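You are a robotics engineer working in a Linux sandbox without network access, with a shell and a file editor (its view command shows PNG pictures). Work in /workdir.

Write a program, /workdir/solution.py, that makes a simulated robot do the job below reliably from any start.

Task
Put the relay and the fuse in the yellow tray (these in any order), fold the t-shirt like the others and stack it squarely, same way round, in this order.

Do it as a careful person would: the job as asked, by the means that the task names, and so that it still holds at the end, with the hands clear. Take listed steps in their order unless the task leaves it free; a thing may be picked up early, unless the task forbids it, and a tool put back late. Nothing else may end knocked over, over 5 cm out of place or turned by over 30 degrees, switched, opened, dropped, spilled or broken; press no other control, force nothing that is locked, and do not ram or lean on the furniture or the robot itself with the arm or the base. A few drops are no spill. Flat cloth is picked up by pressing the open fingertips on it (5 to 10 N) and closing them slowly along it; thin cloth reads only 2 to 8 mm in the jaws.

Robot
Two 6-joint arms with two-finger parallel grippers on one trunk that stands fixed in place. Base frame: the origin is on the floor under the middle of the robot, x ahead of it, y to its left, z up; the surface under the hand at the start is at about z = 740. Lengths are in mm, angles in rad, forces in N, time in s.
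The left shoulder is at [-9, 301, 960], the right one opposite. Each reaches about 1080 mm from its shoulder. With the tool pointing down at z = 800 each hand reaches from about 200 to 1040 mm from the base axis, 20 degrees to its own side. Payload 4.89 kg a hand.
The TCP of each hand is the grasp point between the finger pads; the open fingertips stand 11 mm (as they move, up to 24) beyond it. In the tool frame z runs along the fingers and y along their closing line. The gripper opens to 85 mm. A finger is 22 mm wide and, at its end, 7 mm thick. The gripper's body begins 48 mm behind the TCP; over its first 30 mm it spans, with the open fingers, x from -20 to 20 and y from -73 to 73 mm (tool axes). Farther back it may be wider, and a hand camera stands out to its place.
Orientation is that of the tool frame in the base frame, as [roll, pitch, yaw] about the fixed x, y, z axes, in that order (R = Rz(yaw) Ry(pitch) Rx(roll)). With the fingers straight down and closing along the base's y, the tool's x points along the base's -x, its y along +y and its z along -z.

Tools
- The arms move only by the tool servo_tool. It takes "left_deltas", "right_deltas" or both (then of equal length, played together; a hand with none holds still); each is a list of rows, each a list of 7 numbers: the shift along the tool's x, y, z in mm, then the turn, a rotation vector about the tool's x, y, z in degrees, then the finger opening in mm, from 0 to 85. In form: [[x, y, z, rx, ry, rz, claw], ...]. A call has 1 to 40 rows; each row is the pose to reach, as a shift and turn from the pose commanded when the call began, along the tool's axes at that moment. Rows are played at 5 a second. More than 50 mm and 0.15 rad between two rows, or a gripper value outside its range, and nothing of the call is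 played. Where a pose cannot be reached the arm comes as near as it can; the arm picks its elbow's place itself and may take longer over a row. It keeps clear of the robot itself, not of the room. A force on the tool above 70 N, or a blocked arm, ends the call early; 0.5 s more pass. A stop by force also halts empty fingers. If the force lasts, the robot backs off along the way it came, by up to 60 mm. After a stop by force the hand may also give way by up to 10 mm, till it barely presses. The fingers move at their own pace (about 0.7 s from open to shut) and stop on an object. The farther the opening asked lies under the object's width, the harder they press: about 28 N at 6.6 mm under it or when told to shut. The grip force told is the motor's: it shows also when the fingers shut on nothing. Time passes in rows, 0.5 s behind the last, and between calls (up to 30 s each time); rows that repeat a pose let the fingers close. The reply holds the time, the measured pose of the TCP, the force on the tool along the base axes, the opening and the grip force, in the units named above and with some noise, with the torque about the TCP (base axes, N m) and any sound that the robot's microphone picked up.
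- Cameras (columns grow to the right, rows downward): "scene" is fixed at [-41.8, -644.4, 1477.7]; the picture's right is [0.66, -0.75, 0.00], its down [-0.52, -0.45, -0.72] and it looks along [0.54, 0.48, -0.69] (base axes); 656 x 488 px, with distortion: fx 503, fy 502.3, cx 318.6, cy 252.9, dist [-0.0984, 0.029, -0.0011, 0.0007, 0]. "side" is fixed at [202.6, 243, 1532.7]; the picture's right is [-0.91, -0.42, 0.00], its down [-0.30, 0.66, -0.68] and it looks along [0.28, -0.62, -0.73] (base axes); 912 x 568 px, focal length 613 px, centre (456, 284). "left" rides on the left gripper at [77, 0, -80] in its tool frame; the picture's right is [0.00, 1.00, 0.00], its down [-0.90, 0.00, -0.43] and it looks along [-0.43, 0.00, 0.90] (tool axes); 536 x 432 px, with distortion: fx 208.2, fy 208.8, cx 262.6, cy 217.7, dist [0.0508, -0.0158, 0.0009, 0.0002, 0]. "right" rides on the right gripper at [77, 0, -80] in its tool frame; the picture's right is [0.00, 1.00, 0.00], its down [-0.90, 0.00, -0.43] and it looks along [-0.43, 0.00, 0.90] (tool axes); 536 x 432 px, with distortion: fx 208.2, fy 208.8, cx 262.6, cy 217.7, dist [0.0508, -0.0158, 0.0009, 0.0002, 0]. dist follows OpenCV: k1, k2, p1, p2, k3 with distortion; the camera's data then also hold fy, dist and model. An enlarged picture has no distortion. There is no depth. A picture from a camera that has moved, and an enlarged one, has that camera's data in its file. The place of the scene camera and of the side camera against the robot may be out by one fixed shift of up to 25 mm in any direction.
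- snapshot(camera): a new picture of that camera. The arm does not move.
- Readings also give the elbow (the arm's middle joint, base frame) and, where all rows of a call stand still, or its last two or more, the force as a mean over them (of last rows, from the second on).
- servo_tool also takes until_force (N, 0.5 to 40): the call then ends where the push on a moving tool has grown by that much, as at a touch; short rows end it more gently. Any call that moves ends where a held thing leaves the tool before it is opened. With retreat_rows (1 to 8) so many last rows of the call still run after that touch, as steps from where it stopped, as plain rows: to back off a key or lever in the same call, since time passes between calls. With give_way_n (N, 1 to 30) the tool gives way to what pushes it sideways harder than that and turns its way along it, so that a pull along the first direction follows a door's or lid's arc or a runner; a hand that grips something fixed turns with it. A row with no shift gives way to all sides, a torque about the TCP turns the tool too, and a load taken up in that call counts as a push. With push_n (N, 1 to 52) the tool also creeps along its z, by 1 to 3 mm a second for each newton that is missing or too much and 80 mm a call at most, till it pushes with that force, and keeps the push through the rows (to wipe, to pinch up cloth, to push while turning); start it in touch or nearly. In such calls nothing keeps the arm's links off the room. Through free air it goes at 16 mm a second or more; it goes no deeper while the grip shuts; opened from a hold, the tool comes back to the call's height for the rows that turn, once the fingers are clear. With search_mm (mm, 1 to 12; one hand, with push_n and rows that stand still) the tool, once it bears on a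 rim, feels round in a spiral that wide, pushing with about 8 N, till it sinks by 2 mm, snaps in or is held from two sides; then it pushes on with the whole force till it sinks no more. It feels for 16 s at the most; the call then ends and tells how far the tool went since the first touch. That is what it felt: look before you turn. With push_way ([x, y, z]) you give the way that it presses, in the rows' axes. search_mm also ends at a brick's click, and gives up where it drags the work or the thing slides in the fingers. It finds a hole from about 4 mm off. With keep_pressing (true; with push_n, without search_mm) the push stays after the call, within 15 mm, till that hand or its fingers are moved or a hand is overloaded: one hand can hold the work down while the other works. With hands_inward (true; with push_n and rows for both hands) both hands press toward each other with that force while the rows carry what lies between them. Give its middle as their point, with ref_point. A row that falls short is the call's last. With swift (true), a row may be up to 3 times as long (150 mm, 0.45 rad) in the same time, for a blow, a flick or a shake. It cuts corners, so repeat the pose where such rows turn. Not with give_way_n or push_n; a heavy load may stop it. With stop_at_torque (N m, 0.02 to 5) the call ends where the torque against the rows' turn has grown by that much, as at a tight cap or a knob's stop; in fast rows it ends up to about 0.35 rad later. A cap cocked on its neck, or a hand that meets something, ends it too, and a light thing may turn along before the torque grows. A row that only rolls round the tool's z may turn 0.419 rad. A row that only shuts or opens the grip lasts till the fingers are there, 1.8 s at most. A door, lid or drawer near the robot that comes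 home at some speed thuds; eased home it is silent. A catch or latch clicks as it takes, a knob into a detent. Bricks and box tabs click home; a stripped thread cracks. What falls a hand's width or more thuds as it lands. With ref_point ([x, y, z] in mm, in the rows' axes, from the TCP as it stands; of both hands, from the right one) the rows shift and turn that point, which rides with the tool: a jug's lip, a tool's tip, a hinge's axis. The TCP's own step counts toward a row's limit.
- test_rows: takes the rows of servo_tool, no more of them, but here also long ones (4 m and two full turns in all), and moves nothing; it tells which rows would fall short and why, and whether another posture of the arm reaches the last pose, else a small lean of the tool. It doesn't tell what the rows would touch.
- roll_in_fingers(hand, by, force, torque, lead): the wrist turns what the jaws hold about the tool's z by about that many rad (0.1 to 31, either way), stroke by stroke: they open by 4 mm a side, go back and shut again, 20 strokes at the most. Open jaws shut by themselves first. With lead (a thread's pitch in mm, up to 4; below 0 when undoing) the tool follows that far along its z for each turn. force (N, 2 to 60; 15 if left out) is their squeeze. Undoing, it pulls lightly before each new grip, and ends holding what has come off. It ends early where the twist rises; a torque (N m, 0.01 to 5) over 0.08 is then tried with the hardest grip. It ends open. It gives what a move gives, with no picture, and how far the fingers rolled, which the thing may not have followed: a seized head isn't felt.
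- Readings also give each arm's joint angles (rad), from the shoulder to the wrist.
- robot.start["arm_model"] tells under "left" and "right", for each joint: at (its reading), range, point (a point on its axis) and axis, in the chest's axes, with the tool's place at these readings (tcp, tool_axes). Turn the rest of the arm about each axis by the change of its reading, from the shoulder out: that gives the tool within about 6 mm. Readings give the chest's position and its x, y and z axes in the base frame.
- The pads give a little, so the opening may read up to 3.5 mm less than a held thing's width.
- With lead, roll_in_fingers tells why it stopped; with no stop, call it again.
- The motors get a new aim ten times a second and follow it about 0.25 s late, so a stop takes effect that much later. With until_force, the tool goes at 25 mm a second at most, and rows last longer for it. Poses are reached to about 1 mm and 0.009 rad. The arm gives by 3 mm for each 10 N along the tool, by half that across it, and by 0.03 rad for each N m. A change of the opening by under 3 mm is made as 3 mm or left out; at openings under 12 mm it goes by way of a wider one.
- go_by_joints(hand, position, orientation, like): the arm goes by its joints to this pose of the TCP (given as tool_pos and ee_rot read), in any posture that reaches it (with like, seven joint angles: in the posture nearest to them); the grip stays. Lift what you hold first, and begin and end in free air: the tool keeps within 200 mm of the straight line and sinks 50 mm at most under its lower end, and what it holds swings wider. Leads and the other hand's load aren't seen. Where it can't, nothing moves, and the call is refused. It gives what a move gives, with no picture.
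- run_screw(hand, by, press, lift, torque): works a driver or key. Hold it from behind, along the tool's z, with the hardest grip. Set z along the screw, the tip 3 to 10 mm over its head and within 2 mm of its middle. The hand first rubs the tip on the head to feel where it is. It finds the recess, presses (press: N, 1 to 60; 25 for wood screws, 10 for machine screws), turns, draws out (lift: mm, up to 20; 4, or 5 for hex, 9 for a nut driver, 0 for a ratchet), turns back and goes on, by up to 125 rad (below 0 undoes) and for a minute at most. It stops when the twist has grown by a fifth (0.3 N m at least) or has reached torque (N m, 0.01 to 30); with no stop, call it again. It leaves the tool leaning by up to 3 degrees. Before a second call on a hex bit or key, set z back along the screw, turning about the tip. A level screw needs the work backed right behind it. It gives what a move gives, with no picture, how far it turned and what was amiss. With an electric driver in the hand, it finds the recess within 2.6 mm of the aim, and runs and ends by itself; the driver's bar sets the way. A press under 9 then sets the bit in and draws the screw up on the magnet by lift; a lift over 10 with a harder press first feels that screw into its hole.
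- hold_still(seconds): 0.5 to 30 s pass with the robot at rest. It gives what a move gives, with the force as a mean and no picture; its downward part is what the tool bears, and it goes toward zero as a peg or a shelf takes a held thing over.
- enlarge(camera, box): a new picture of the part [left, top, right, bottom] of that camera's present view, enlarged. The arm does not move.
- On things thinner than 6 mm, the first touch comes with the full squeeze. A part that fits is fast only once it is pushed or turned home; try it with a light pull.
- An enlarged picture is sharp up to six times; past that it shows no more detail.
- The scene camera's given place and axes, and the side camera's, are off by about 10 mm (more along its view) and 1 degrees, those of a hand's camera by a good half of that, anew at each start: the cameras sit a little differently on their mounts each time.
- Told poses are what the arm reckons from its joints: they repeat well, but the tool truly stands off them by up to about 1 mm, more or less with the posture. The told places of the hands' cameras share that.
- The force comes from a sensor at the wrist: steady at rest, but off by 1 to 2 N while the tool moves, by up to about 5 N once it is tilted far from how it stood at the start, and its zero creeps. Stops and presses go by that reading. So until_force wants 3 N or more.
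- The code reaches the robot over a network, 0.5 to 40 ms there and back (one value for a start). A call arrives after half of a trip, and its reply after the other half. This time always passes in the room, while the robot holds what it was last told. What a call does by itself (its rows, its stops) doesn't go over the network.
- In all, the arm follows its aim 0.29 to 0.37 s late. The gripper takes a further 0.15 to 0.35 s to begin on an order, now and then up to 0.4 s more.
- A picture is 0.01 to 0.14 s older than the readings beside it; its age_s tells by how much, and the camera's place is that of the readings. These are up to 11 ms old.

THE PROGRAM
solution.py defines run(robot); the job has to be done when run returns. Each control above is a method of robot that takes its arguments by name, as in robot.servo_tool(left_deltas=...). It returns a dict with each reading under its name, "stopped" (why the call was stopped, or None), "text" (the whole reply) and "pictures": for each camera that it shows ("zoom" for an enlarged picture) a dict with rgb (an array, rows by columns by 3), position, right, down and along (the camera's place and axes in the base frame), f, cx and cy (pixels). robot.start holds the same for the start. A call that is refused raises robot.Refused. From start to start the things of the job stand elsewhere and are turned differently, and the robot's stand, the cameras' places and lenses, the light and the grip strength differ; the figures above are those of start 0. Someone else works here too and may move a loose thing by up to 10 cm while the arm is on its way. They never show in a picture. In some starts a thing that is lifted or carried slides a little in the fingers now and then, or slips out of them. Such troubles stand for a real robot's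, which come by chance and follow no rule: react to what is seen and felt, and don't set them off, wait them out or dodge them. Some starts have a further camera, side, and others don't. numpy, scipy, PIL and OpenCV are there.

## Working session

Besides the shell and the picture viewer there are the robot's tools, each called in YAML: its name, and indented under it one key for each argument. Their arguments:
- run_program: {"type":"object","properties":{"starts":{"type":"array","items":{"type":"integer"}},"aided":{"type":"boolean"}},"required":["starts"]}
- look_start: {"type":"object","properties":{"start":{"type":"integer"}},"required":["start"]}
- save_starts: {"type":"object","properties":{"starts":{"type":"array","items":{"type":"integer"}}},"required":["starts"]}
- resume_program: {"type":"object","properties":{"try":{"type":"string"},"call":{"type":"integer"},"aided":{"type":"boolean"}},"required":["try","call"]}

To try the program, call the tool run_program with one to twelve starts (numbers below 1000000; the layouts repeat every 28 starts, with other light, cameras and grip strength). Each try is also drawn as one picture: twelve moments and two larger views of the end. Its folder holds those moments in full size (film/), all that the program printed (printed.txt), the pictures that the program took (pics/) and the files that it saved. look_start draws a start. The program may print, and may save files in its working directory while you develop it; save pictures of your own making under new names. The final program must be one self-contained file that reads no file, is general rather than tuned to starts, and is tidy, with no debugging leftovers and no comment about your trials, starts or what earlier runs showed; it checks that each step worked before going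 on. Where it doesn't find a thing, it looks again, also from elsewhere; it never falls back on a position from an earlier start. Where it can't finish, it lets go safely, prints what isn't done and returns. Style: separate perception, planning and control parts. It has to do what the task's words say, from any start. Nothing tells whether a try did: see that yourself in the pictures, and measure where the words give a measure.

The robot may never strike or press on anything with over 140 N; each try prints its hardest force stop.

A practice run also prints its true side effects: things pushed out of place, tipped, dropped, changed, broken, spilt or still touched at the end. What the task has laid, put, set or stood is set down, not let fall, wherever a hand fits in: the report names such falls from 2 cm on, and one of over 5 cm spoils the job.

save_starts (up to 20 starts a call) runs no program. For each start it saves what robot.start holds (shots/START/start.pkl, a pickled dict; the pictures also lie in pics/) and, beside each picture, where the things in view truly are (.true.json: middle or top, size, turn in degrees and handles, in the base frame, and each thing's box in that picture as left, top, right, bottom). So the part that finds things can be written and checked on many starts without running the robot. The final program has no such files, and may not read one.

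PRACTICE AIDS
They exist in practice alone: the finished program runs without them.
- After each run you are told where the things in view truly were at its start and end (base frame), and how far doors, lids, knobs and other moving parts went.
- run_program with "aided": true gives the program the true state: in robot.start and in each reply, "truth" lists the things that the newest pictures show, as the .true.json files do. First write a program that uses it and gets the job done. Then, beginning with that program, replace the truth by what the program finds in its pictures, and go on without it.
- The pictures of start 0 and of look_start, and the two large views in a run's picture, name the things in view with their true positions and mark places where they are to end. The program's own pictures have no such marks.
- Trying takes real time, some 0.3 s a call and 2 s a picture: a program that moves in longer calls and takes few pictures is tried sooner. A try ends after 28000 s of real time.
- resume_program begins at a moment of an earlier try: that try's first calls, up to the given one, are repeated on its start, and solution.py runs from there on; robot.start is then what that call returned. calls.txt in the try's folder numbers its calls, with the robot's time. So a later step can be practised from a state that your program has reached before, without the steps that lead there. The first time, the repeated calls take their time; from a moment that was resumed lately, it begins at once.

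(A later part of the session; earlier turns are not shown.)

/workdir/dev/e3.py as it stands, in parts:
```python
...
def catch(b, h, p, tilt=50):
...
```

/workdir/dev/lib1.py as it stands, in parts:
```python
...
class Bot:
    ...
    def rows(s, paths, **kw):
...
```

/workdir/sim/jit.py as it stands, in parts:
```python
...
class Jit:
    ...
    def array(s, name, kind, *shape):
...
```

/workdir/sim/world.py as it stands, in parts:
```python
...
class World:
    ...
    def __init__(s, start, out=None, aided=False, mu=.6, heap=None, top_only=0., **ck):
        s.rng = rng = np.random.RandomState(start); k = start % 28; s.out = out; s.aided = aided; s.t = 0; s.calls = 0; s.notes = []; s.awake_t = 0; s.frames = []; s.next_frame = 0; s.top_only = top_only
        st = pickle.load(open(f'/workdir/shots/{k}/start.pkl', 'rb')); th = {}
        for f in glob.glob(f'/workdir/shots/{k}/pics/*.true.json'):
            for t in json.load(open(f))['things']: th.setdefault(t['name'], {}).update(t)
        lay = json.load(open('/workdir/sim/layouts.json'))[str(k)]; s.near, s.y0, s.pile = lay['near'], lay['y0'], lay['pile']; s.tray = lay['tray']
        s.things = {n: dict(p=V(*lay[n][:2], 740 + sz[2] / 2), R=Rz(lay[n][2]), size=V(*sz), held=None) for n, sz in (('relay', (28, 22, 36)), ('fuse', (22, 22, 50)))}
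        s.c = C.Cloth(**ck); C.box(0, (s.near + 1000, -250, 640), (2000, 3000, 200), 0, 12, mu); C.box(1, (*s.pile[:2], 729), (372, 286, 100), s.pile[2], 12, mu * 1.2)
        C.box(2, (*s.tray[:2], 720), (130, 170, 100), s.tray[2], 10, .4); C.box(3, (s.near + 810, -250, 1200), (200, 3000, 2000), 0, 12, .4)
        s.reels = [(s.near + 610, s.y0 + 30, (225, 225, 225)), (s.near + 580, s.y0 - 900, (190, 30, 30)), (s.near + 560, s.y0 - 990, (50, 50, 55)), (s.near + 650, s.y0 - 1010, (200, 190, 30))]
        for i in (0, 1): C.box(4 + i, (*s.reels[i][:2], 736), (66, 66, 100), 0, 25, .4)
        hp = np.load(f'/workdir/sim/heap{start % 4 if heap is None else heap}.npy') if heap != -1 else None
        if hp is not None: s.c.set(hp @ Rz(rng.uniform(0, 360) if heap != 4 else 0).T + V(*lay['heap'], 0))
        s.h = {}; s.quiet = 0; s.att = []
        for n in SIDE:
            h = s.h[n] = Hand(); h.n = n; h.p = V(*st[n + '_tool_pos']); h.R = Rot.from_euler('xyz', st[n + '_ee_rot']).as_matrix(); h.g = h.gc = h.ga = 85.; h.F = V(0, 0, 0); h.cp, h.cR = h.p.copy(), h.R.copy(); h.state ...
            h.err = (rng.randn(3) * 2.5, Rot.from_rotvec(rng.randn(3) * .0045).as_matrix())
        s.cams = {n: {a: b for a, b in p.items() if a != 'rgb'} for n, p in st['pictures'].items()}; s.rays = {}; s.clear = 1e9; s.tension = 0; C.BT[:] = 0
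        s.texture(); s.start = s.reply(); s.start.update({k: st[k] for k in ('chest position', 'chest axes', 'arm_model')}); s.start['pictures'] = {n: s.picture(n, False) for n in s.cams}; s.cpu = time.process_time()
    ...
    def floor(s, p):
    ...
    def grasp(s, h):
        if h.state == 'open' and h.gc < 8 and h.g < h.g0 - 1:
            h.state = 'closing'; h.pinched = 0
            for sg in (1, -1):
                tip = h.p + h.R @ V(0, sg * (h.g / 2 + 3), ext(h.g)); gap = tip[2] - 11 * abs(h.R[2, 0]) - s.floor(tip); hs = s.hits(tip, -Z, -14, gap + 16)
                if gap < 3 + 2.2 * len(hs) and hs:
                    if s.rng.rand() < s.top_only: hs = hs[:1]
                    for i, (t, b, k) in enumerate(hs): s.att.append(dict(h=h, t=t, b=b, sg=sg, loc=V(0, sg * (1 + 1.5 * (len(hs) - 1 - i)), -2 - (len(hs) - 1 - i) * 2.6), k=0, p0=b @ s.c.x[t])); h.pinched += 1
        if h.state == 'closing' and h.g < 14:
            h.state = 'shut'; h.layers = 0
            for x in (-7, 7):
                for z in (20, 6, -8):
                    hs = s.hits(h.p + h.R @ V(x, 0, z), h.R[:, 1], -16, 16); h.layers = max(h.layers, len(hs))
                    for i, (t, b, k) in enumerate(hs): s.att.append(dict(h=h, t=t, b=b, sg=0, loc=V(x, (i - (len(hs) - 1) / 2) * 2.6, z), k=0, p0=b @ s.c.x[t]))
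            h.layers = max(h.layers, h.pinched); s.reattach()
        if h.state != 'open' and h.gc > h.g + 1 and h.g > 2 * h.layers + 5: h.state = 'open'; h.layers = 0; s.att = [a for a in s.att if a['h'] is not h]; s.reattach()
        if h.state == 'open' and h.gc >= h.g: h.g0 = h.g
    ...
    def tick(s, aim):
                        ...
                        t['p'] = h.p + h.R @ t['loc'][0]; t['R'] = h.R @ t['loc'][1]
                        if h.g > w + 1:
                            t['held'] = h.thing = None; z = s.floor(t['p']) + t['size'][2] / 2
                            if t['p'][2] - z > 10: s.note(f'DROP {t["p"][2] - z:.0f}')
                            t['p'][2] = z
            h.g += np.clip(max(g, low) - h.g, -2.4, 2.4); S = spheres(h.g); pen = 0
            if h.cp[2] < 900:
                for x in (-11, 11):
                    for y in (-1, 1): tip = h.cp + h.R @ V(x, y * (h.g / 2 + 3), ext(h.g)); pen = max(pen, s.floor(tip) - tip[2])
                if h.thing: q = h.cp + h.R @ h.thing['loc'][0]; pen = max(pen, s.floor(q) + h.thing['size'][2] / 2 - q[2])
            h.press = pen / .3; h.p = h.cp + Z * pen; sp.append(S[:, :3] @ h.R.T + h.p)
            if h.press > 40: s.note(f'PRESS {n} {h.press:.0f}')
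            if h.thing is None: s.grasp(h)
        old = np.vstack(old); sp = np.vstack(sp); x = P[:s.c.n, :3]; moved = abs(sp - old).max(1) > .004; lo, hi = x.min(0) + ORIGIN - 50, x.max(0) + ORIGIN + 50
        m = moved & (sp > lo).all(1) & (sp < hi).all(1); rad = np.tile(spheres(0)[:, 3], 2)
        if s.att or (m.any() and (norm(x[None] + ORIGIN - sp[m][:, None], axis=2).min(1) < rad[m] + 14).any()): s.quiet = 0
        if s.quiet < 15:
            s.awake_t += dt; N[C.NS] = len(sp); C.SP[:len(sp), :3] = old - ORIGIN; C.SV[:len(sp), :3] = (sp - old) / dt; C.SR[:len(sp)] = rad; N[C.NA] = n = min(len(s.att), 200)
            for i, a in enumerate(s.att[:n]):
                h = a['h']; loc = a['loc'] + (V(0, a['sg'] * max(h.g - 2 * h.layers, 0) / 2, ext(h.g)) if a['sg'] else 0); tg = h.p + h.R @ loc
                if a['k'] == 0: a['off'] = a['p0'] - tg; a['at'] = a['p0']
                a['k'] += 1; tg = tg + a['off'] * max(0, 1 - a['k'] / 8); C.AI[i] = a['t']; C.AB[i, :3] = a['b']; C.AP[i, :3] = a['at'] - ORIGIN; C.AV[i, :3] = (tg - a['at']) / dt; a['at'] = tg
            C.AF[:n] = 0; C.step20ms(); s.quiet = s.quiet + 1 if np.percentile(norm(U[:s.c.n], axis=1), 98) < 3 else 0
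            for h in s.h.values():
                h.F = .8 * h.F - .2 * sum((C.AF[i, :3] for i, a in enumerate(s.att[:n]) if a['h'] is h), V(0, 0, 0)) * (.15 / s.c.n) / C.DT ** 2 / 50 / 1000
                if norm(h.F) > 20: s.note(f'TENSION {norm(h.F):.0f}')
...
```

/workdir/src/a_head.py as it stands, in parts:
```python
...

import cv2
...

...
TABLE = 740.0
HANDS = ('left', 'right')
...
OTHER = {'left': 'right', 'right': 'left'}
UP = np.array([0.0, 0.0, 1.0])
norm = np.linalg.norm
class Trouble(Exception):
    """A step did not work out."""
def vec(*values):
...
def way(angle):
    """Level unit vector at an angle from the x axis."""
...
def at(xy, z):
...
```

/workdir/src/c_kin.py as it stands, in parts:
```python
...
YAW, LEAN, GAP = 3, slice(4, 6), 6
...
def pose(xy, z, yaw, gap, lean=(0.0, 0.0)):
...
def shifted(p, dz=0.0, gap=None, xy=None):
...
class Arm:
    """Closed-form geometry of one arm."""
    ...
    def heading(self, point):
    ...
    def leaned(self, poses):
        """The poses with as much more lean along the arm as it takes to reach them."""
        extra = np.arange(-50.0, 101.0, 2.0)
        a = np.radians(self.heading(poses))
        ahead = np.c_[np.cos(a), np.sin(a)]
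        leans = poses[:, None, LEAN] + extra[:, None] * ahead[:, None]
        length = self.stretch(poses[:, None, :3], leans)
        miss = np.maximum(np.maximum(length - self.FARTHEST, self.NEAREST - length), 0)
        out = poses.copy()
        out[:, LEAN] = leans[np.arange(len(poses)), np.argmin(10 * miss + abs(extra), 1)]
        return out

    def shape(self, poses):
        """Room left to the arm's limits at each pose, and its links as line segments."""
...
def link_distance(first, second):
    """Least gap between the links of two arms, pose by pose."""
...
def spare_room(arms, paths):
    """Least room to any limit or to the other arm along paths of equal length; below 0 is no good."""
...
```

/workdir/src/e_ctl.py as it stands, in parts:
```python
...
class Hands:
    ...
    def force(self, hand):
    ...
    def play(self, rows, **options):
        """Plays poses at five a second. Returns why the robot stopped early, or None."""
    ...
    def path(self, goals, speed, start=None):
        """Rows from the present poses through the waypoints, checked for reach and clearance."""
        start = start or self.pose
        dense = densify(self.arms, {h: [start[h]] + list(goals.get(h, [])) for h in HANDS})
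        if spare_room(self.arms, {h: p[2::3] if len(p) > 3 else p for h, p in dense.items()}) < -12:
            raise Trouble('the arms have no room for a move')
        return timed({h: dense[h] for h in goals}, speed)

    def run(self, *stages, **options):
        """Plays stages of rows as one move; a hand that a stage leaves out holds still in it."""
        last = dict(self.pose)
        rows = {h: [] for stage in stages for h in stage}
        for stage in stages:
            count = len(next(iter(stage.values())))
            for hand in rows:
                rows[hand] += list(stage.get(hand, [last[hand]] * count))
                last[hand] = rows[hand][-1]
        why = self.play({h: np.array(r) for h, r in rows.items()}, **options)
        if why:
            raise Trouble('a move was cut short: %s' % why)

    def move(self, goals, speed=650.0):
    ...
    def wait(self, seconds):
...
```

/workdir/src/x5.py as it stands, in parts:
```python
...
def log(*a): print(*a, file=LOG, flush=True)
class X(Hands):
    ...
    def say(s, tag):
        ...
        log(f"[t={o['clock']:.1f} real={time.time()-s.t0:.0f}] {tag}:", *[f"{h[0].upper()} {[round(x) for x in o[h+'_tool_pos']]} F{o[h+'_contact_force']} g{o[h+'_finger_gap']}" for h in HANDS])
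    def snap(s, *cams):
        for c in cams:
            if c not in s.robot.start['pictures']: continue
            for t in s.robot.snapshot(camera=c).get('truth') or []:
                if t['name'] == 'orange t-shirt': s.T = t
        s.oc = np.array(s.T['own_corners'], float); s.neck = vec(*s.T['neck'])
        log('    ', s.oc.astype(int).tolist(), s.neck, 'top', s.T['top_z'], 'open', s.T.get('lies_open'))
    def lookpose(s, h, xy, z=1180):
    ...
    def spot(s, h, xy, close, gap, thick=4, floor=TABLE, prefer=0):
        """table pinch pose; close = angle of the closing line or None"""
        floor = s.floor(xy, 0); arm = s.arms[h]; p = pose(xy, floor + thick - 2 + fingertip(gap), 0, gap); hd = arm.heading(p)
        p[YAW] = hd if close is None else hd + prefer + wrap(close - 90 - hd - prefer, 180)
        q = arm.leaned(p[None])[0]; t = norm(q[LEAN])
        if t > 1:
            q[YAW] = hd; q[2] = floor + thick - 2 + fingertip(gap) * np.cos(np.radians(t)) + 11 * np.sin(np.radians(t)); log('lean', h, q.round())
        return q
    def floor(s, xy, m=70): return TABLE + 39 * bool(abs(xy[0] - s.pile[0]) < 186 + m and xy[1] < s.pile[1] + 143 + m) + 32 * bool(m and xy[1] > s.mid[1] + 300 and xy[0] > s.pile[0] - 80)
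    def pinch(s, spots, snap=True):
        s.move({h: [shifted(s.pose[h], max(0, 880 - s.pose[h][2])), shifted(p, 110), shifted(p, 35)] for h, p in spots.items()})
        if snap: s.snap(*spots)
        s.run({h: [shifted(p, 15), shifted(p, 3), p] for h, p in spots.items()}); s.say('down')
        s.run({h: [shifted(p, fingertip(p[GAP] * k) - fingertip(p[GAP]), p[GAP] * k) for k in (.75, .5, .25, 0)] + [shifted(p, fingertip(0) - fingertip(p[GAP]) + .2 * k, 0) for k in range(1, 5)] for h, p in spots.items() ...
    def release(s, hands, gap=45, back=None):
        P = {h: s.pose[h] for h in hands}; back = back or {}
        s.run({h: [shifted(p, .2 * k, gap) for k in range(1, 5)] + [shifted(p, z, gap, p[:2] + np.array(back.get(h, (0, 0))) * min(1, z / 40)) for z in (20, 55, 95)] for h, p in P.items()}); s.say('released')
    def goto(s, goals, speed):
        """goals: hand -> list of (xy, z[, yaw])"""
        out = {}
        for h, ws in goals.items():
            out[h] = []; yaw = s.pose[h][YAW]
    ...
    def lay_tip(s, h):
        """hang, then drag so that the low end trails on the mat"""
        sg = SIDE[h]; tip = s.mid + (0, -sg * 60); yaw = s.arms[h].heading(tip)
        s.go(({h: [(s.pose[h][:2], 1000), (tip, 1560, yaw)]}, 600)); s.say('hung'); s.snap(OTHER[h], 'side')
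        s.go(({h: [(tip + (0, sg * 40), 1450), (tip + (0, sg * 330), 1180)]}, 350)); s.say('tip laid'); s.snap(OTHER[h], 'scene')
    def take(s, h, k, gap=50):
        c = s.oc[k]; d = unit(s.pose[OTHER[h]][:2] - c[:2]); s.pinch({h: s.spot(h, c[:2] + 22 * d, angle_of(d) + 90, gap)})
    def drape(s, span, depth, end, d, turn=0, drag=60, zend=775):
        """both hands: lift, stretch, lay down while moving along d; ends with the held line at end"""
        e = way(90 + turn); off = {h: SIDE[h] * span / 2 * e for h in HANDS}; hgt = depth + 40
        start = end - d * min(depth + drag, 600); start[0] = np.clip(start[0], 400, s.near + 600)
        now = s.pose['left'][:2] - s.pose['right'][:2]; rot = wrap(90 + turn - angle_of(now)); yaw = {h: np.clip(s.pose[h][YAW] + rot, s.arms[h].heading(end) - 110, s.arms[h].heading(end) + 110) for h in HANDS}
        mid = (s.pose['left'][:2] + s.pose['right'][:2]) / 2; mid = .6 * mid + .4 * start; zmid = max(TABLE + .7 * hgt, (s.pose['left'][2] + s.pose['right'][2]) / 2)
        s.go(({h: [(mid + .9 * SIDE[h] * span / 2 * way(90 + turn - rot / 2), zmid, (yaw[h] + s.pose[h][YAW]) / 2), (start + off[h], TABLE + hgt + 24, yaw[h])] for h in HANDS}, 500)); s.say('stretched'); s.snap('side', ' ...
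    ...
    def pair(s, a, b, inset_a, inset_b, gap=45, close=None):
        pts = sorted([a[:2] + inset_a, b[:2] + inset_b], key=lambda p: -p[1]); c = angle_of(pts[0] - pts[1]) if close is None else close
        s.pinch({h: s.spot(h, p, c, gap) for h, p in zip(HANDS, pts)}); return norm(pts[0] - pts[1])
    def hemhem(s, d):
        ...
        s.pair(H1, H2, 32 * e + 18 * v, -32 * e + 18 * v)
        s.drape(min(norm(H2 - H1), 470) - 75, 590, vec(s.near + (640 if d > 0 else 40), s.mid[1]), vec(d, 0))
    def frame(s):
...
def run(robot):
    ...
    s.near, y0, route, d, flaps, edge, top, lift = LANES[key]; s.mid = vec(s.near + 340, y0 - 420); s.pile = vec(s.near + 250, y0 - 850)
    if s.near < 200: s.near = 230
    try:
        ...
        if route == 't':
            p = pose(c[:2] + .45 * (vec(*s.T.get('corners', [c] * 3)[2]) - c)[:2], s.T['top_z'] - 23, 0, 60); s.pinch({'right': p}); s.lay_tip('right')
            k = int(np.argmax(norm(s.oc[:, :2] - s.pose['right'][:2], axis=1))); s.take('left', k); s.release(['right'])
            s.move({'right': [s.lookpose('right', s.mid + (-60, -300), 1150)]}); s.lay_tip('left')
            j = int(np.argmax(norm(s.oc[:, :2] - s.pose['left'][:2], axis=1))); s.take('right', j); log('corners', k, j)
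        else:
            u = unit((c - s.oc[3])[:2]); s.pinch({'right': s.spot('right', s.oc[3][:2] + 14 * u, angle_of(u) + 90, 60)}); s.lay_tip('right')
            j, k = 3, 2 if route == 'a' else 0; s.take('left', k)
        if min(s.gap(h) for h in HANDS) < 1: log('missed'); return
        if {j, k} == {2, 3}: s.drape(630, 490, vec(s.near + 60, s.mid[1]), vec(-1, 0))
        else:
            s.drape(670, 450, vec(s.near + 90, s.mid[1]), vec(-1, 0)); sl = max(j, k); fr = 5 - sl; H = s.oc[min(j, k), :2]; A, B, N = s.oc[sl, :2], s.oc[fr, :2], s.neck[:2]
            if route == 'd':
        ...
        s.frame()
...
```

View /tmp/s/18/film0.jpg

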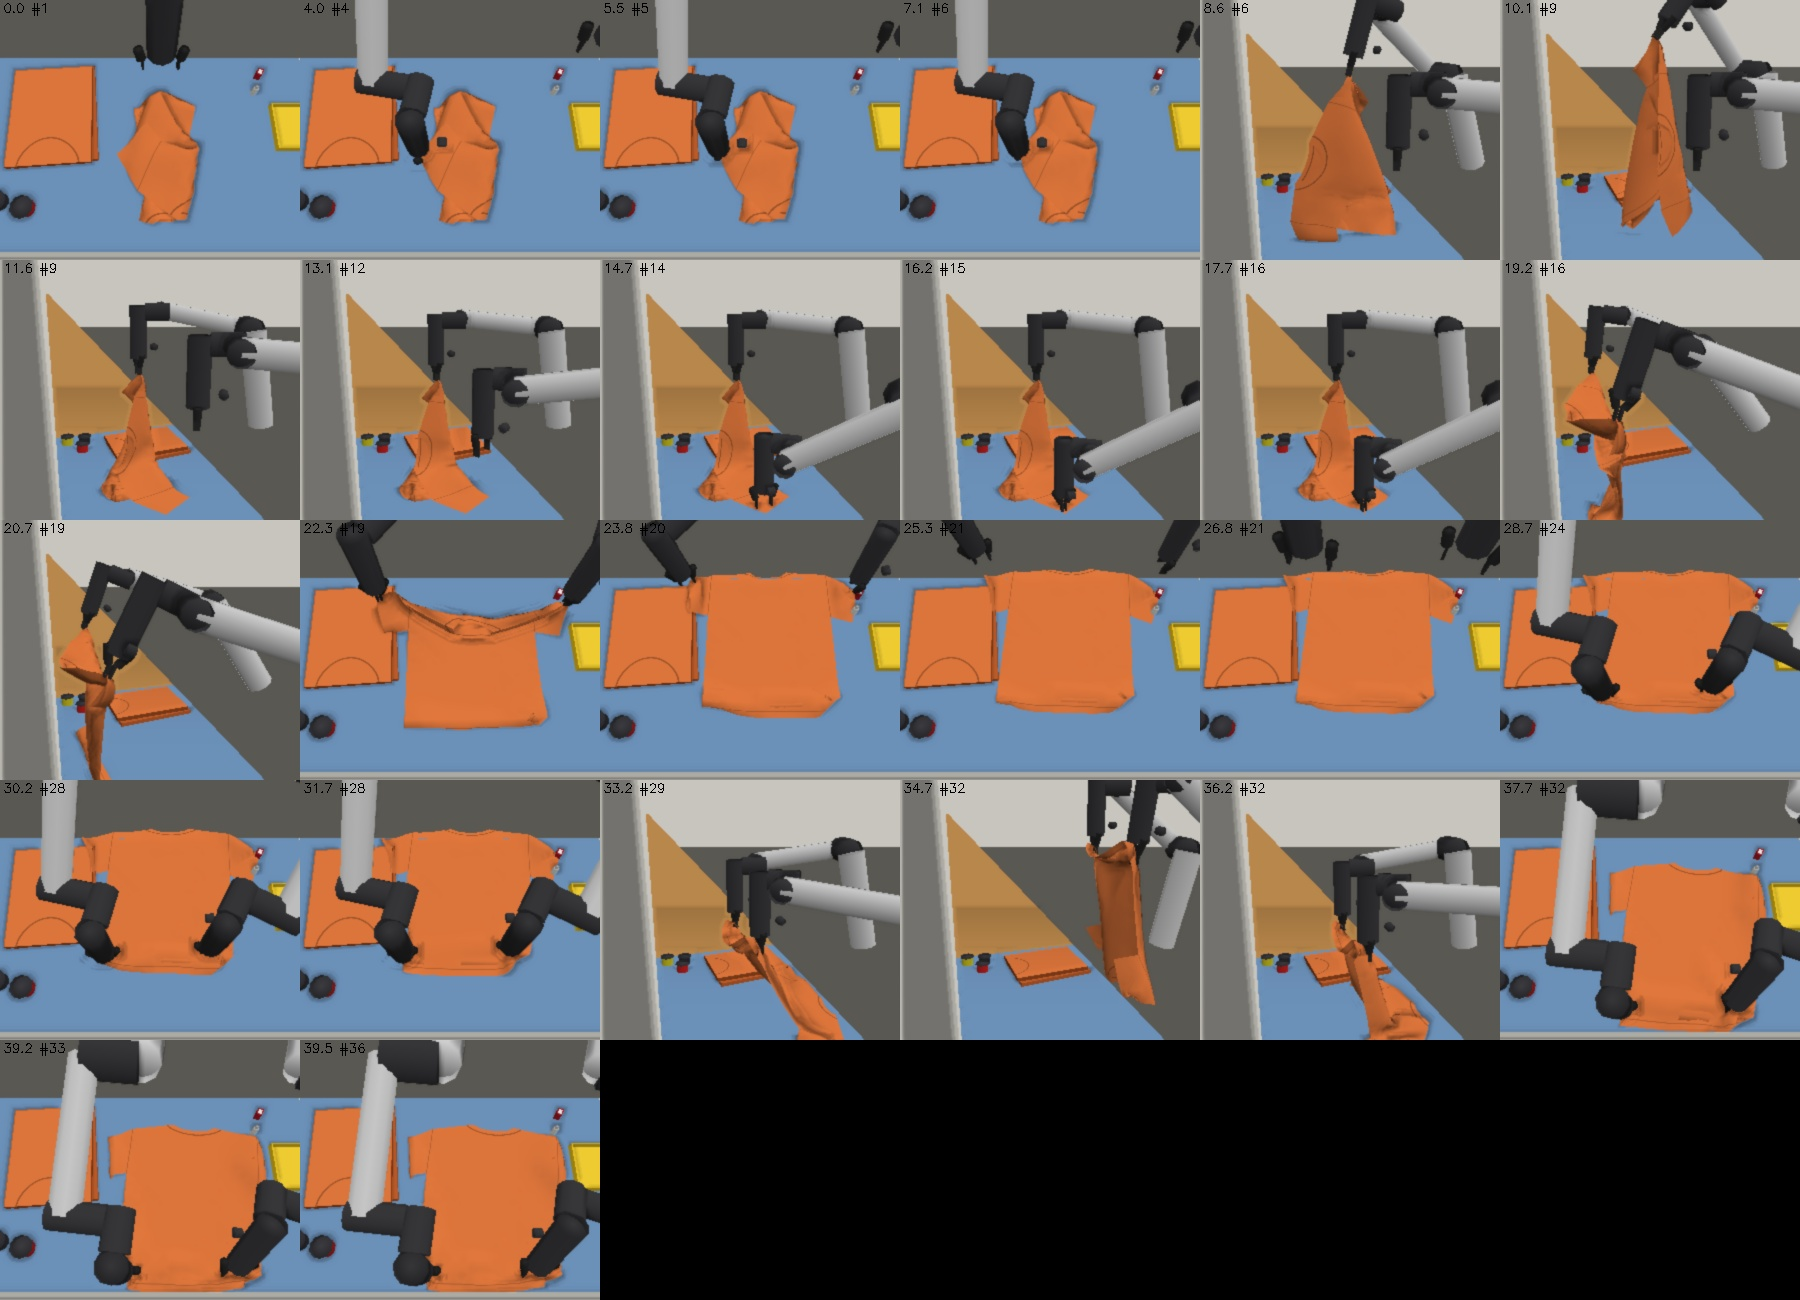

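```bash
cat /tmp/s/18/log.txt | cut -c1-170 | head -40
```

```text
     [[519, -225, 741], [769, -306, 745], [791, -266, 741], [688, -412, 741]] [ 905. -219.  762.] top 816.1545944213867 open None
     [[519, -225, 741], [769, -306, 745], [791, -266, 741], [688, -412, 741]] [ 905. -219.  762.] top 816.2637710571289 open None
[t=4.6 real=1] down: L [570, 45, 1150] F[0.7, 0.3, -0.2] g85.0 R [688, -398, 760] F[0.0, 0.3, -0.2] g60.0
[t=6.8 real=2] pinched: L [570, 45, 1150] F[0.2, 0.3, -0.5] g85.0 R [688, -398, 767] F[0.1, 0.6, 0.6] g6.0
[t=9.5 real=3] hung: L [570, 45, 1150] F[0.1, -0.0, 0.6] g85.0 R [630, -155, 1560] F[-0.0, -0.5, -1.6] g6.0
     [[633, -323, 853], [644, -28, 1044], [723, 31, 863], [651, -149, 1554]] [ 731.  -25. 1231.] top 1554.4375 open None
[t=12.2 real=4] tip laid: L [570, 45, 1150] F[0.0, 0.1, -0.1] g85.0 R [630, -485, 1180] F[0.1, -0.0, -0.3] g6.0
     [[779, -257, 741], [626, -274, 773], [626, -76, 741], [642, -482, 1161]] [ 746. -360.  870.] top 1164.12158203125 open None
     [[779, -257, 741], [627, -277, 774], [625, -77, 741], [642, -482, 1161]] [ 749. -366.  868.] top 1163.9392700195312 open None
[t=15.3 real=5] down: L [626, -98, 762] F[0.3, 0.0, 0.2] g50.0 R [630, -485, 1180] F[0.4, -0.1, -1.3] g6.0
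[t=17.5 real=6] pinched: L [626, -98, 767] F[-0.5, -0.5, -0.1] g8.0 R [630, -485, 1180] F[-0.3, 0.2, -0.4] g6.0
[t=20.0 real=7] stretched: L [890, 100, 1294] F[-0.2, -0.4, -0.6] g8.0 R [890, -530, 1294] F[0.6, 1.1, -0.7] g6.0
     [[890, -49, 806], [743, -375, 794], [911, 118, 1291], [909, -529, 1283]] [ 994. -231. 1192.] top 1290.8140258789062 open None
[t=23.1 real=9] draped: L [350, 100, 775] F[1.3, -0.2, 0.1] g8.0 R [350, -530, 814] F[0.6, 0.5, 0.4] g6.0
[t=25.1 real=9] released: L [325, 100, 869] F[0.3, -0.2, -0.5] g45.0 R [325, -530, 908] F[0.1, 0.8, -0.1] g45.0
[t=27.0 real=10] look: L [560, -45, 1180] F[0.1, -0.3, 0.3] g85.0 R [560, -385, 1180] F[-0.7, 0.5, -0.1] g85.0
     [[763, -72, 741], [788, -474, 742], [389, 105, 749], [319, -547, 799]] [ 257. -213.  720.] top 798.6745834350586 open None
hem 402.7766130251358
     [[763, -72, 741], [788, -474, 742], [389, 105, 749], [319, -547, 799]] [ 257. -213.  720.] top 798.7244491577148 open None
[t=29.9 real=11] down: L [747, -105, 763] F[0.3, 0.2, 0.4] g45.0 R [768, -443, 762] F[0.0, -0.3, -0.1] g45.0
[t=32.0 real=12] pinched: L [747, -105, 767] F[-0.6, -1.9, 0.3] g8.0 R [768, -443, 767] F[-0.4, 2.0, -0.2] g8.0
[t=34.5 real=13] stretched: L [400, -51, 1394] F[0.1, -0.6, -1.1] g8.0 R [400, -379, 1394] F[0.4, 0.7, -1.0] g8.0
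     [[430, -33, 1384], [415, -382, 1398], [425, 64, 963], [280, -445, 907]] [ 282. -136.  889.] top 1444.1730346679688 open None
[t=37.9 real=14] draped: L [930, -51, 775] F[-0.6, 0.0, 0.1] g8.0 R [930, -379, 775] F[-0.2, 0.1, -0.6] g8.0
TROUBLE a move was cut short: out of reach f d > 0 else 40), s.mid[1]), vec(d, 0))
    ~~~~~~~^^^^^^^^^^^^^^^^^^^^^^^^^^^^^^^^^^^^^^^^^^^^^^^^^^^^^^^^^^^^^^^^^^^^^^^^^^^^^^^^^^^^^^^^^^^^^^
  File "/tmp/prog2598.py", line 355, in drape
    s.release(HANDS, back={h: 25 * d for h in HANDS}); s.look()
    ~~~~~~~~~^^^^^^^^^^^^^^^^^^^^^^^^^^^^^^^^^^^^^^^^
  File "/tmp/prog2598.py", line 323, in release
    s.run({h: [shifted(p, .2 * k, gap) for k in range(1, 5)] + [shifted(p, z, gap, p[:2] + np.array(back.get(h, (0, 0))) * min(1, z / 40)) for z in (20, 55, 95)] for h, p
    ~~~~~^^^^^^^^^^^^^^^^^^^^^^^^^^^^^^^^^^^^^^^^^^^^^^^^^^^^^^^^^^^^^^^^^^^^^^^^^^^^^^^^^^^^^^^^^^^^^^^^^^^^^^^^^^^^^^^^^^^^^^^^^^^^^^^^^^^^^^^^^^^^^^^^^^^^^^^^^^^^^^^^^
  File "/tmp/prog2598.py", line 276, in run
    raise Trouble('a move was cut short: %s' % why)
<run_path>.Trouble: a move was cut short: out of reach
 left hand out of reach: too far
[t=39.4 real=15] end: L [942, -51, 795] F[0.3, -0.1, 0.1] g45.0 R [942, -379, 795] F[0.1, 0.2, 0.5] g45.0
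     [[972, -20, 764], [965, -363, 804], [598, 56, 754], [490, -407, 743]] [ 440. -132.  741.] top 819.4629364013672 open None
```

```bash
cd /workdir/src; python3 - <<'E'
s=open('e_ctl.py').read()
s=s.replace("why = self.play({h: np.array(r) for h, r in rows.items()}, **options)","why = self.play({h: self.arms[h].leaned(np.array(r)) for h, r in rows.items()}, **options)")
s=s.replace("""        if spare_room(self.arms, {h: p[2::3] if len(p) > 3 else p for h, p in dense.items()}) < -12:
            raise""","""        if spare_room(self.arms, {h: p[2::3] if len(p) > 3 else p for h, p in dense.items()}) < -12:
            self.why(dense)
            raise""")
open('e_ctl.py','w').write(s)
s=open('c_kin.py').read()
s=s.replace("miss = np.maximum(np.maximum(length - self.FARTHEST, self.NEAREST - length), 0)","miss = np.maximum(np.maximum(length - self.FARTHEST, self.NEAREST - length) - 0.01, 0)")
open('c_kin.py','w').write(s)
s=open('x5.py').read()
s=s.replace("    def snap(s,","""    def why(s, d):
        sh = {h: s.arms[h].shape(d[h]) for h in HANDS}; ld = link_distance(sh['left'][1], sh['right'][1])
        log('WHY', [(h, sh[h][0].min().round(), d[h][sh[h][0].argmin()].round().tolist(), ((sh[h][1][:, 2:7, :, 2].min(2) - Arm.RADII[2:7]).min() - TABLE).round()) for h in HANDS], ld.min().round(), [d[h][ld.argmin()].round().tolist() for h in HANDS])
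    def snap(s,""")
s=s.replace("tip = s.mid + (0, -sg * 60)","tip = vec(min(s.mid[0], 560), s.mid[1] - sg * 90)")
s=s.replace("start[0] = np.clip(start[0], 400, s.near + 600)","start[0] = np.clip(start[0], 420, min(900, s.near + 590))")
s=s.replace("(640 if d > 0 else 40)","(600 if d > 0 else 40)")
s=s.replace("s.drape(630, 490, vec(s.near + 60,","s.drape(630, 490, vec(s.near + 110,")
s=s.replace("if s.near < 200: s.near = 230","if s.near < 200: s.near = 215")
open('x5.py','w').write(s)
E
cat a_head.py c_kin.py e_ctl.py x5.py > ../solution.py; cd ../sim;  time python3 run.py ../solution.py 22,18,6,16,24,23 aided=1 heap=4 | cut -c1-420; grep -A12 -E "TROUBLE|WHY|not flat" /tmp/s/*/log.txt | grep -E "WHY|TROUBLE|, in (run|take|pair|drape|flap|cross|trans|look)|not flat" | cut -c1-330
```

```text
22: {ok: False, edges: [-99.0, 92.0, 686.0, -506.0], top: 72, fill: 0.02, front: False, neck: [-189.0, 448.0], tray: [False, False], t: 27, awake: 25, clear: 107} real 11 [(19.5, cloth on wall), (21.8, cloth on tray), (24.8, cloth on tray)] 
18: {ok: False, edges: [-43.0, -122.0, 638.0, -279.0], top: 406, fill: 0.27, front: False, neck: [-42.0, 425.0], tray: [False, False], t: 42, awake: 39, clear: 144} real 16 [(19.7, cloth on wall), (39.6, cloth on tray)] 
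6: {ok: False, edges: [109.0, 12.0, 690.0, -255.0], top: 6, fill: 0.2, front: True, neck: [103.0, 296.0], tray: [False, False], t: 30, awake: 26, clear: 146} real 11 [(29.6, PRESS right 45), (29.6, PRESS right 51), (29.6, PRESS right 56), (29.6, PRESS right 61), (29.7, PRESS right 65), (29.7, PRESS right 70)] 
16: {ok: False, edges: [76.0, 98.0, 662.0, -465.0], top: 61, fill: 0.08, front: True, neck: [70.0, 446.0], tray: [False, False], t: 27, awake: 24, clear: 159} real 10 [(27.3, cloth on tray)] 
24: {ok: False, edges: [104.0, -72.0, 587.0, -663.0], top: 423, fill: 0.0, front: True, neck: [173.0, 577.0], tray: [False, False], t: 57, awake: 52, clear: 50} real 26 [(32.3, cloth on tray), (32.8, WALL right part 5), (33.0, WALL right part 8), (33.8, cloth on wall), (36.4, cloth on tray), (39.4, cloth on tray)] 
23: {ok: False, edges: [-43.0, -3.0, 707.0, -489.0], top: 89, fill: 0.02, front: False, neck: [-141.0, 632.0], tray: [False, False], t: 42, awake: 42, clear: 125} real 18 [(33.2, cloth on tray), (41.5, cloth on tray)] 
/tmp/s/16/log.txt:WHY [('left', np.float64(13.0), [660.0, -45.0, 1180.0, -25.0, 0.0, 0.0, 85.0], np.float64(98.0)), ('right', np.float64(8.0), [897.0, 50.0, 842.0, 21.0, 13.0, 5.0, 45.0], np.float64(98.0))] -39.0 [[849.0, 84.0, 872.0, 54.0, 0.0, 0.0, 45.0], [897.0, 50.0, 874.0, 21.0, 15.0, 6.0, 45.0]]
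/tmp/s/16/log.txt:TROUBLE the arms have no room for a move ))
/tmp/s/16/log.txt-  File "/tmp/prog2652.py", line 362, in pair
/tmp/s/18/log.txt:not flat
/tmp/s/22/log.txt:WHY [('left', np.float64(71.0), [476.0, 102.0, 840.0, -95.0, 0.0, 0.0, 45.0], np.float64(98.0)), ('right', np.float64(56.0), [503.0, 3.0, 941.0, 65.0, 0.0, 0.0, 54.0], np.float64(98.0))] -67.0 [[476.0, 102.0, 872.0, -95.0, 0.0, 0.0, 45.0], [501.0, 100.0, 872.0, 85.0, 0.0, 0.0, 45.0]]
/tmp/s/22/log.txt:TROUBLE the arms have no room for a move 365, in hemhem
/tmp/s/22/log.txt-  File "/tmp/prog2652.py", line 362, in pair
/tmp/s/23/log.txt:not flat
/tmp/s/24/log.txt:WHY [('left', np.float64(63.0), [508.0, 37.0, 912.0, 13.0, 0.0, 0.0, 50.0], np.float64(98.0)), ('right', np.float64(62.0), [510.0, -25.0, 919.0, 14.0, 0.0, 0.0, 51.0], np.float64(98.0))] -78.0 [[515.0, 50.0, 872.0, 19.0, 0.0, 0.0, 45.0], [519.0, 40.0, 872.0, 19.0, 0.0, 0.0, 45.0]]
/tmp/s/24/log.txt:TROUBLE the arms have no room for a move 365, in hemhem
/tmp/s/24/log.txt-  File "/tmp/prog2652.py", line 362, in pair
/tmp/s/6/log.txt:TROUBLE a move was cut short: force og2652.py", line 424, in run
/tmp/s/6/log.txt-  File "/tmp/prog2652.py", line 362, in pair
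/tmp/s/6/log.txt-  File "/tmp/prog2652.py", line 277, in run
real	0m48.147s
user	1m31.163s
sys	0m0.754s
```

```bash
cd /workdir; python3 - <<'E'
import cv2,numpy as np
a=[cv2.imread(f'/tmp/s/{s}/film0.jpg') for s in (22,18,16)]
cv2.imwrite('view/a.jpg',cv2.resize(np.vstack([a[0][260:780],a[1][520:1300],a[2][260:780]]),None,fx=.8,fy=.8,interpolation=cv2.INTER_AREA))
E
```

```text
(no output)
```

View /workdir/view/a.jpg

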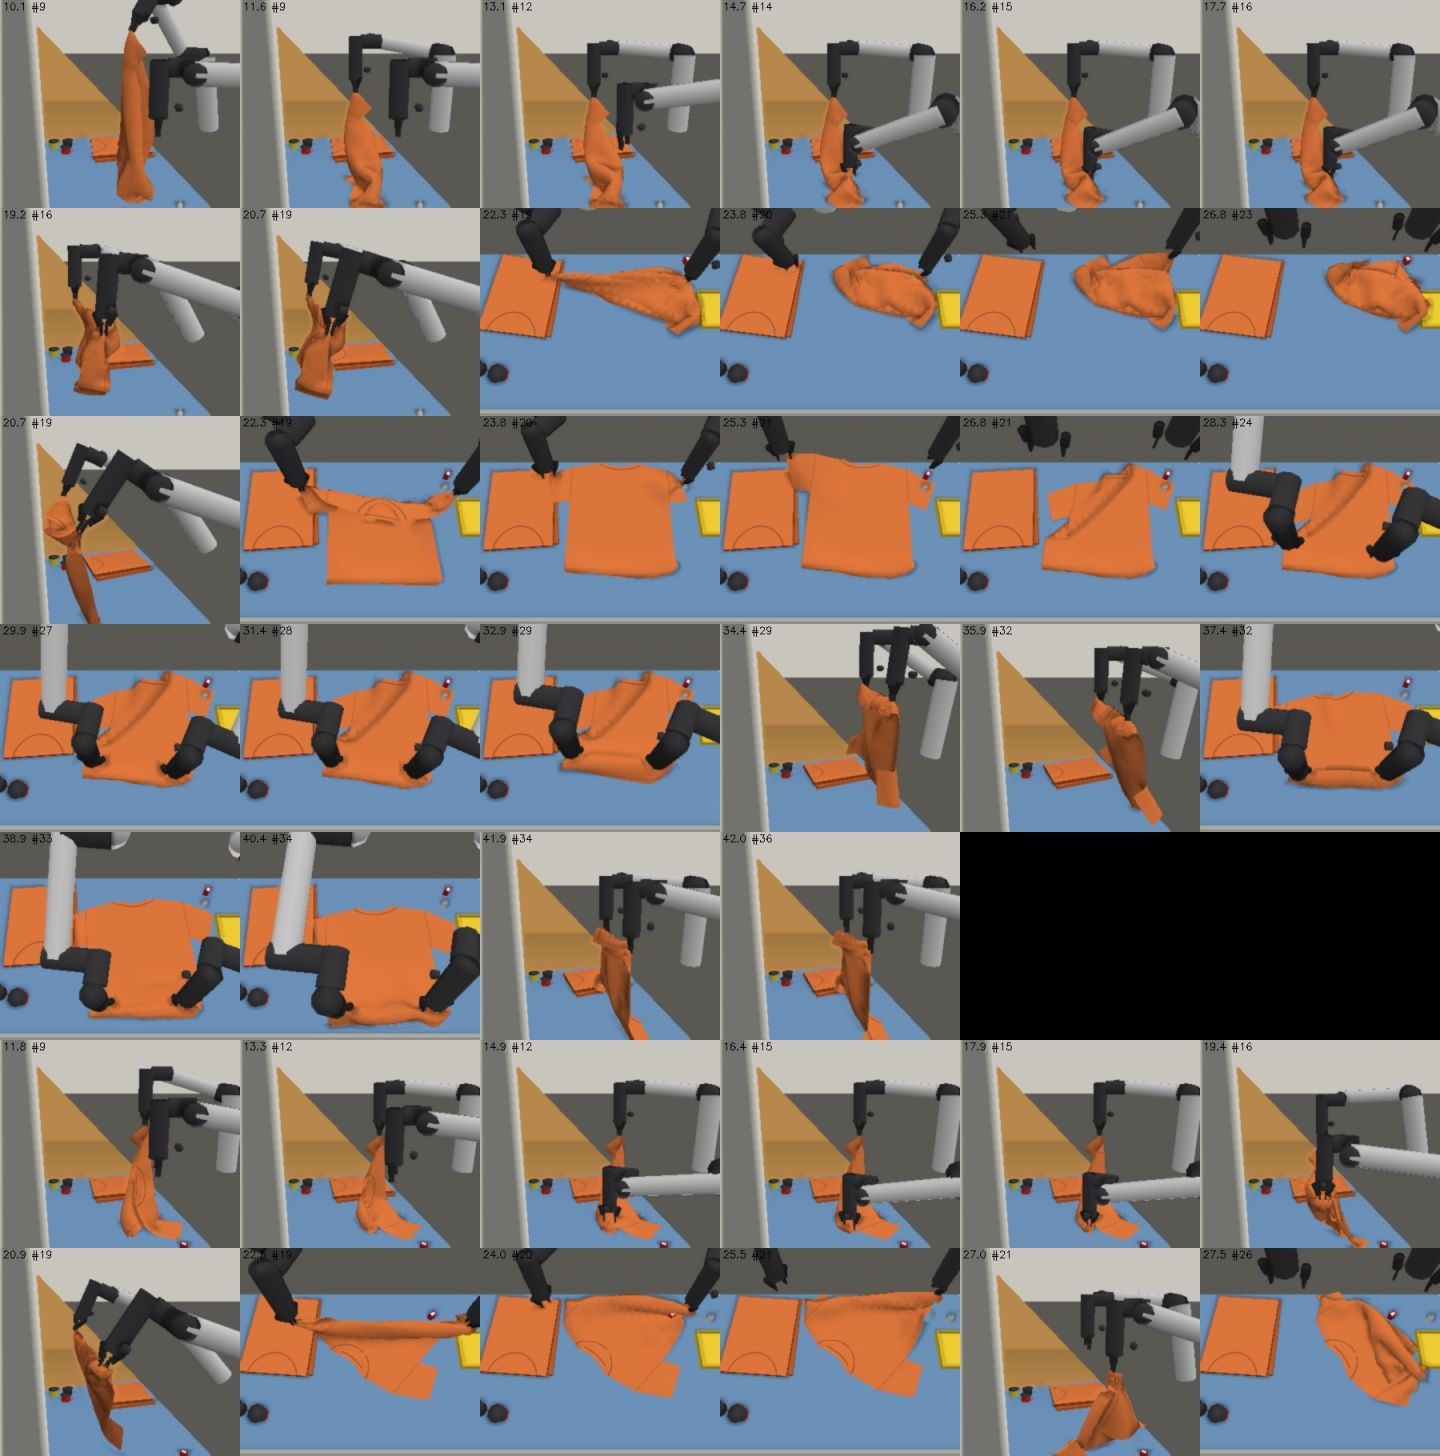

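```bash
cd /workdir/sim; python3 - <<'E'
s=open('world.py').read()
s=s.replace("h.state = 'open'; h.layers = 0; s.att","h.state = 'open'; h.ghost = h.p.copy(); h.layers = 0; s.att")
s=s.replace("C.SR[:len(sp)] = rad;","C.SR[:len(sp)] = rad * np.concatenate([np.r_[[h.ghost is None] * 10, [1] * 5] for h in s.h.values()]);")
s=s.replace("h.press = pen / .3;","h.press = pen / .3; h.ghost = None if h.ghost is None or norm(h.ghost - h.p) > 70 else h.ghost;")
s=s.replace("h.thing = None; h.press = 0","h.thing = None; h.press = 0; h.ghost = None")
open('world.py','w').write(s)
s=open('../src/x5.py').read()
s=s.replace("    def take(s,","""    def catch(s, h, k=None):
        o = OTHER[h]; S = vec(570, s.mid[1] + 30); a = s.arms[h].heading(S); d = way(a); tz = at(d * np.sin(np.radians(70)), -np.cos(np.radians(70)))
        s.move({o: [pose(s.pose[o][:2] * .5 + S * .5, max(1150, s.pose[o][2]), s.pose[o][YAW], 0), pose(S, 1690, s.arms[o].heading(S), 0)], h: [shifted(s.pose[h], 0, 85), pose(S - 300 * d, 1060, a, 85, 60 * d)]}, 550); s.say('hung'); s.snap(h); c0 = s.oc
        s.wait(.5); s.snap(h); c1 = s.oc; s.wait(.5); s.snap(h); c = (c0 + 2 * c1 + s.oc) / 4
        if k is None: k = int(np.argmin(c[:, 2]))
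        p = c[k] + 16 * UP + 4 * tz; g = lambda b, gap: pose(p - b * tz, (p - b * tz)[2], a, gap, 70 * d)
        s.move({h: [g(110, 85), g(0, 85)]}, 400); s.snap(h); s.run({h: [g(.2 * i, 0) for i in range(1, 7)]}); s.say('caught'); return k
    def take(s,""")
s=s.replace("""s.pinch({'right': p}); s.lay_tip('right')
            k = int(np.argmax(norm(s.oc[:, :2] - s.pose['right'][:2], axis=1))); s.take('left', k); s.release(['right'])
            s.move({'right': [s.lookpose('right', s.mid + (-60, -300), 1150)]}); s.lay_tip('left')
            j = int(np.argmax(norm(s.oc[:, :2] - s.pose['left'][:2], axis=1))); s.take('right', j); log('corners', k, j)""","""s.pinch({'right': p}); k = s.catch('left')
            s.move({'left': [pose((570, s.mid[1] + 150), 1330, s.pose['left'][YAW], 0)], 'right': [pose((570, s.mid[1] - 130), 1400, s.pose['right'][YAW], 0)]}); s.run({'right': [shifted(s.pose['right'], .2 * i, 85) for i in range(1, 5)]})
            s.move({'right': [pose((450, s.mid[1] - 280), 1300, s.pose['right'][YAW], 85)]}); j = s.catch('right'); log('corners', k, j)""")
s=s.replace("""60)}); s.lay_tip('right')
            j, k = 3, 2 if route == 'a' else 0; s.take('left', k)""","""60)})
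            j, k = 3, 2 if route == 'a' else 0
            if key in (18, 16): s.lay_tip('right'); s.take('left', k)
            else: s.catch('left', k)""")
s=s.replace("now = s.pose['left'][:2] - s.pose['right'][:2]; rot","now = s.pose['left'][:2] - s.pose['right'][:2] + 150 * e; rot")
s=s.replace("floor = s.floor(xy, 0);","floor = s.floor(xy, 25);").replace("32 * bool(m and","32 * bool(m > 50 and")
s=s.replace("s.pinch({h: s.spot(h, p, c, gap) for h, p in zip(HANDS, pts)}); return","""if norm(pts[0] - pts[1]) < 250: raise Trouble('pair too close')
        s.pinch({h: s.spot(h, p, c, gap) for h, p in zip(HANDS, pts)}); return""")
s=s.replace("""        s.run({h: [shifted(p, 15), shifted(p, 3), p] for h, p in spots.items()}); s.say('down')
""","""        s.run({h: [shifted(p, 15), shifted(p, 3), p] for h, p in spots.items()}); s.say('down')
        if s.reading['clock'] > 12:
            for h in spots:
                for i in range(2):
                    f = s.force(h)[2] - f0[h]
                    if f < 3 and s.pose[h][2] > 762: spots[h] = shifted(s.pose[h], -3 if s.pose[h][2] < 790 else -45); s.play({h: spots[h][None]}, **({} if s.pose[h][2] < 790 else dict(until_force=5))); spots[h] = s.pose[h]; s.say('deeper')
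                    elif f > 22: spots[h] = shifted(s.pose[h], (f - 10) * .3); break
                    else: break
""").replace("        if snap: s.snap(*spots)\n","        if snap: s.snap(*spots)\n        f0 = {h: s.force(h)[2] for h in spots}\n")
open('../src/x5.py','w').write(s)
s=open('world.py').read()
s=s.replace("pen = max(pen, s.floor(tip) - tip[2])","pen = max(pen, s.floor(tip) + 3.5 - tip[2])")
open('world.py','w').write(s)
E
cd ../src; cat a_head.py c_kin.py e_ctl.py x5.py > ../solution.py; cd ../sim;  time python3 run.py ../solution.py 22,18,6,16,24,23 aided=1 heap=4 film=2 | cut -c1-420; grep -A12 -E "TROUBLE|WHY|not flat|missed" /tmp/s/*/log.txt | grep -E "WHY|TROUBLE|, in (run|take|pair|drape|flap|cross|trans|look)|not flat|missed" | cut -c1-330
```

```text
22: {ok: False, edges: [187.0, -67.0, 588.0, -287.0], top: 42, fill: 0.29, front: False, neck: [-52.0, 474.0], tray: [False, False], t: 40, awake: 37, clear: 107} real 15 [(17.9, cloth on wall), (31.1, cloth on tray)] 
18: {ok: False, edges: [226.0, -38.0, 556.0, -375.0], top: 46, fill: 0.28, front: False, neck: [-96.0, 587.0], tray: [False, False], t: 42, awake: 34, clear: 143} real 15 [(19.8, cloth on wall), (33.7, cloth on tray)] 
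6: {ok: False, edges: [92.0, -243.0, 416.0, -438.0], top: 917, fill: 0.26, front: True, neck: [247.0, 494.0], tray: [False, False], t: 16, awake: 13, clear: 146} real 5 [] 
16: {ok: False, edges: [-188.0, 69.0, 706.0, -541.0], top: 48, fill: 0.0, front: True, neck: [-123.0, 489.0], tray: [False, False], t: 27, awake: 24, clear: 93} real 12 [(19.5, TENSION 20), (19.5, TENSION 21), (19.5, TENSION 22), (19.5, TENSION 23), (19.5, TENSION 24), (19.5, TENSION 25)] 
24: {ok: False, edges: [209.0, -131.0, 363.0, -360.0], top: 30, fill: 0.47, front: True, neck: [387.0, 378.0], tray: [False, False], t: 12, awake: 8, clear: 108} real 4 [] 
23: {ok: False, edges: [-36.0, 95.0, 628.0, -337.0], top: 55, fill: 0.22, front: True, neck: [116.0, 416.0], tray: [False, False], t: 40, awake: 40, clear: 125} real 16 [(18.5, cloth on wall)] 
/tmp/s/16/log.txt:TROUBLE pair too close Traceback (most recent call last):
/tmp/s/16/log.txt-  File "/tmp/prog2704.py", line 439, in run
/tmp/s/16/log.txt-  File "/tmp/prog2704.py", line 377, in pair
/tmp/s/18/log.txt:not flat
/tmp/s/22/log.txt:not flat
/tmp/s/23/log.txt:not flat
/tmp/s/24/log.txt:WHY [('left', np.float64(15.0), [342.0, -77.0, 946.0, -40.0, 49.0, -41.0, 85.0], np.float64(-67.0)), ('right', np.float64(10.0), [570.0, -185.0, 1690.0, 11.0, 63.0, 12.0, 0.0], np.float64(595.0))] 181.0 [[368.0, -212.0, 782.0, -40.0, 54.0, -45.0, 85.0], [570.0, -185.0, 1690.0, 11.0, 63.0, 12.0, 0.0]]
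/tmp/s/24/log.txt:TROUBLE the arms have no room for a move Traceback (most recent call last):
/tmp/s/24/log.txt-  File "/tmp/prog2704.py", line 426, in run
/tmp/s/6/log.txt:missed
real	0m40.282s
user	1m6.156s
sys	0m0.520s
```

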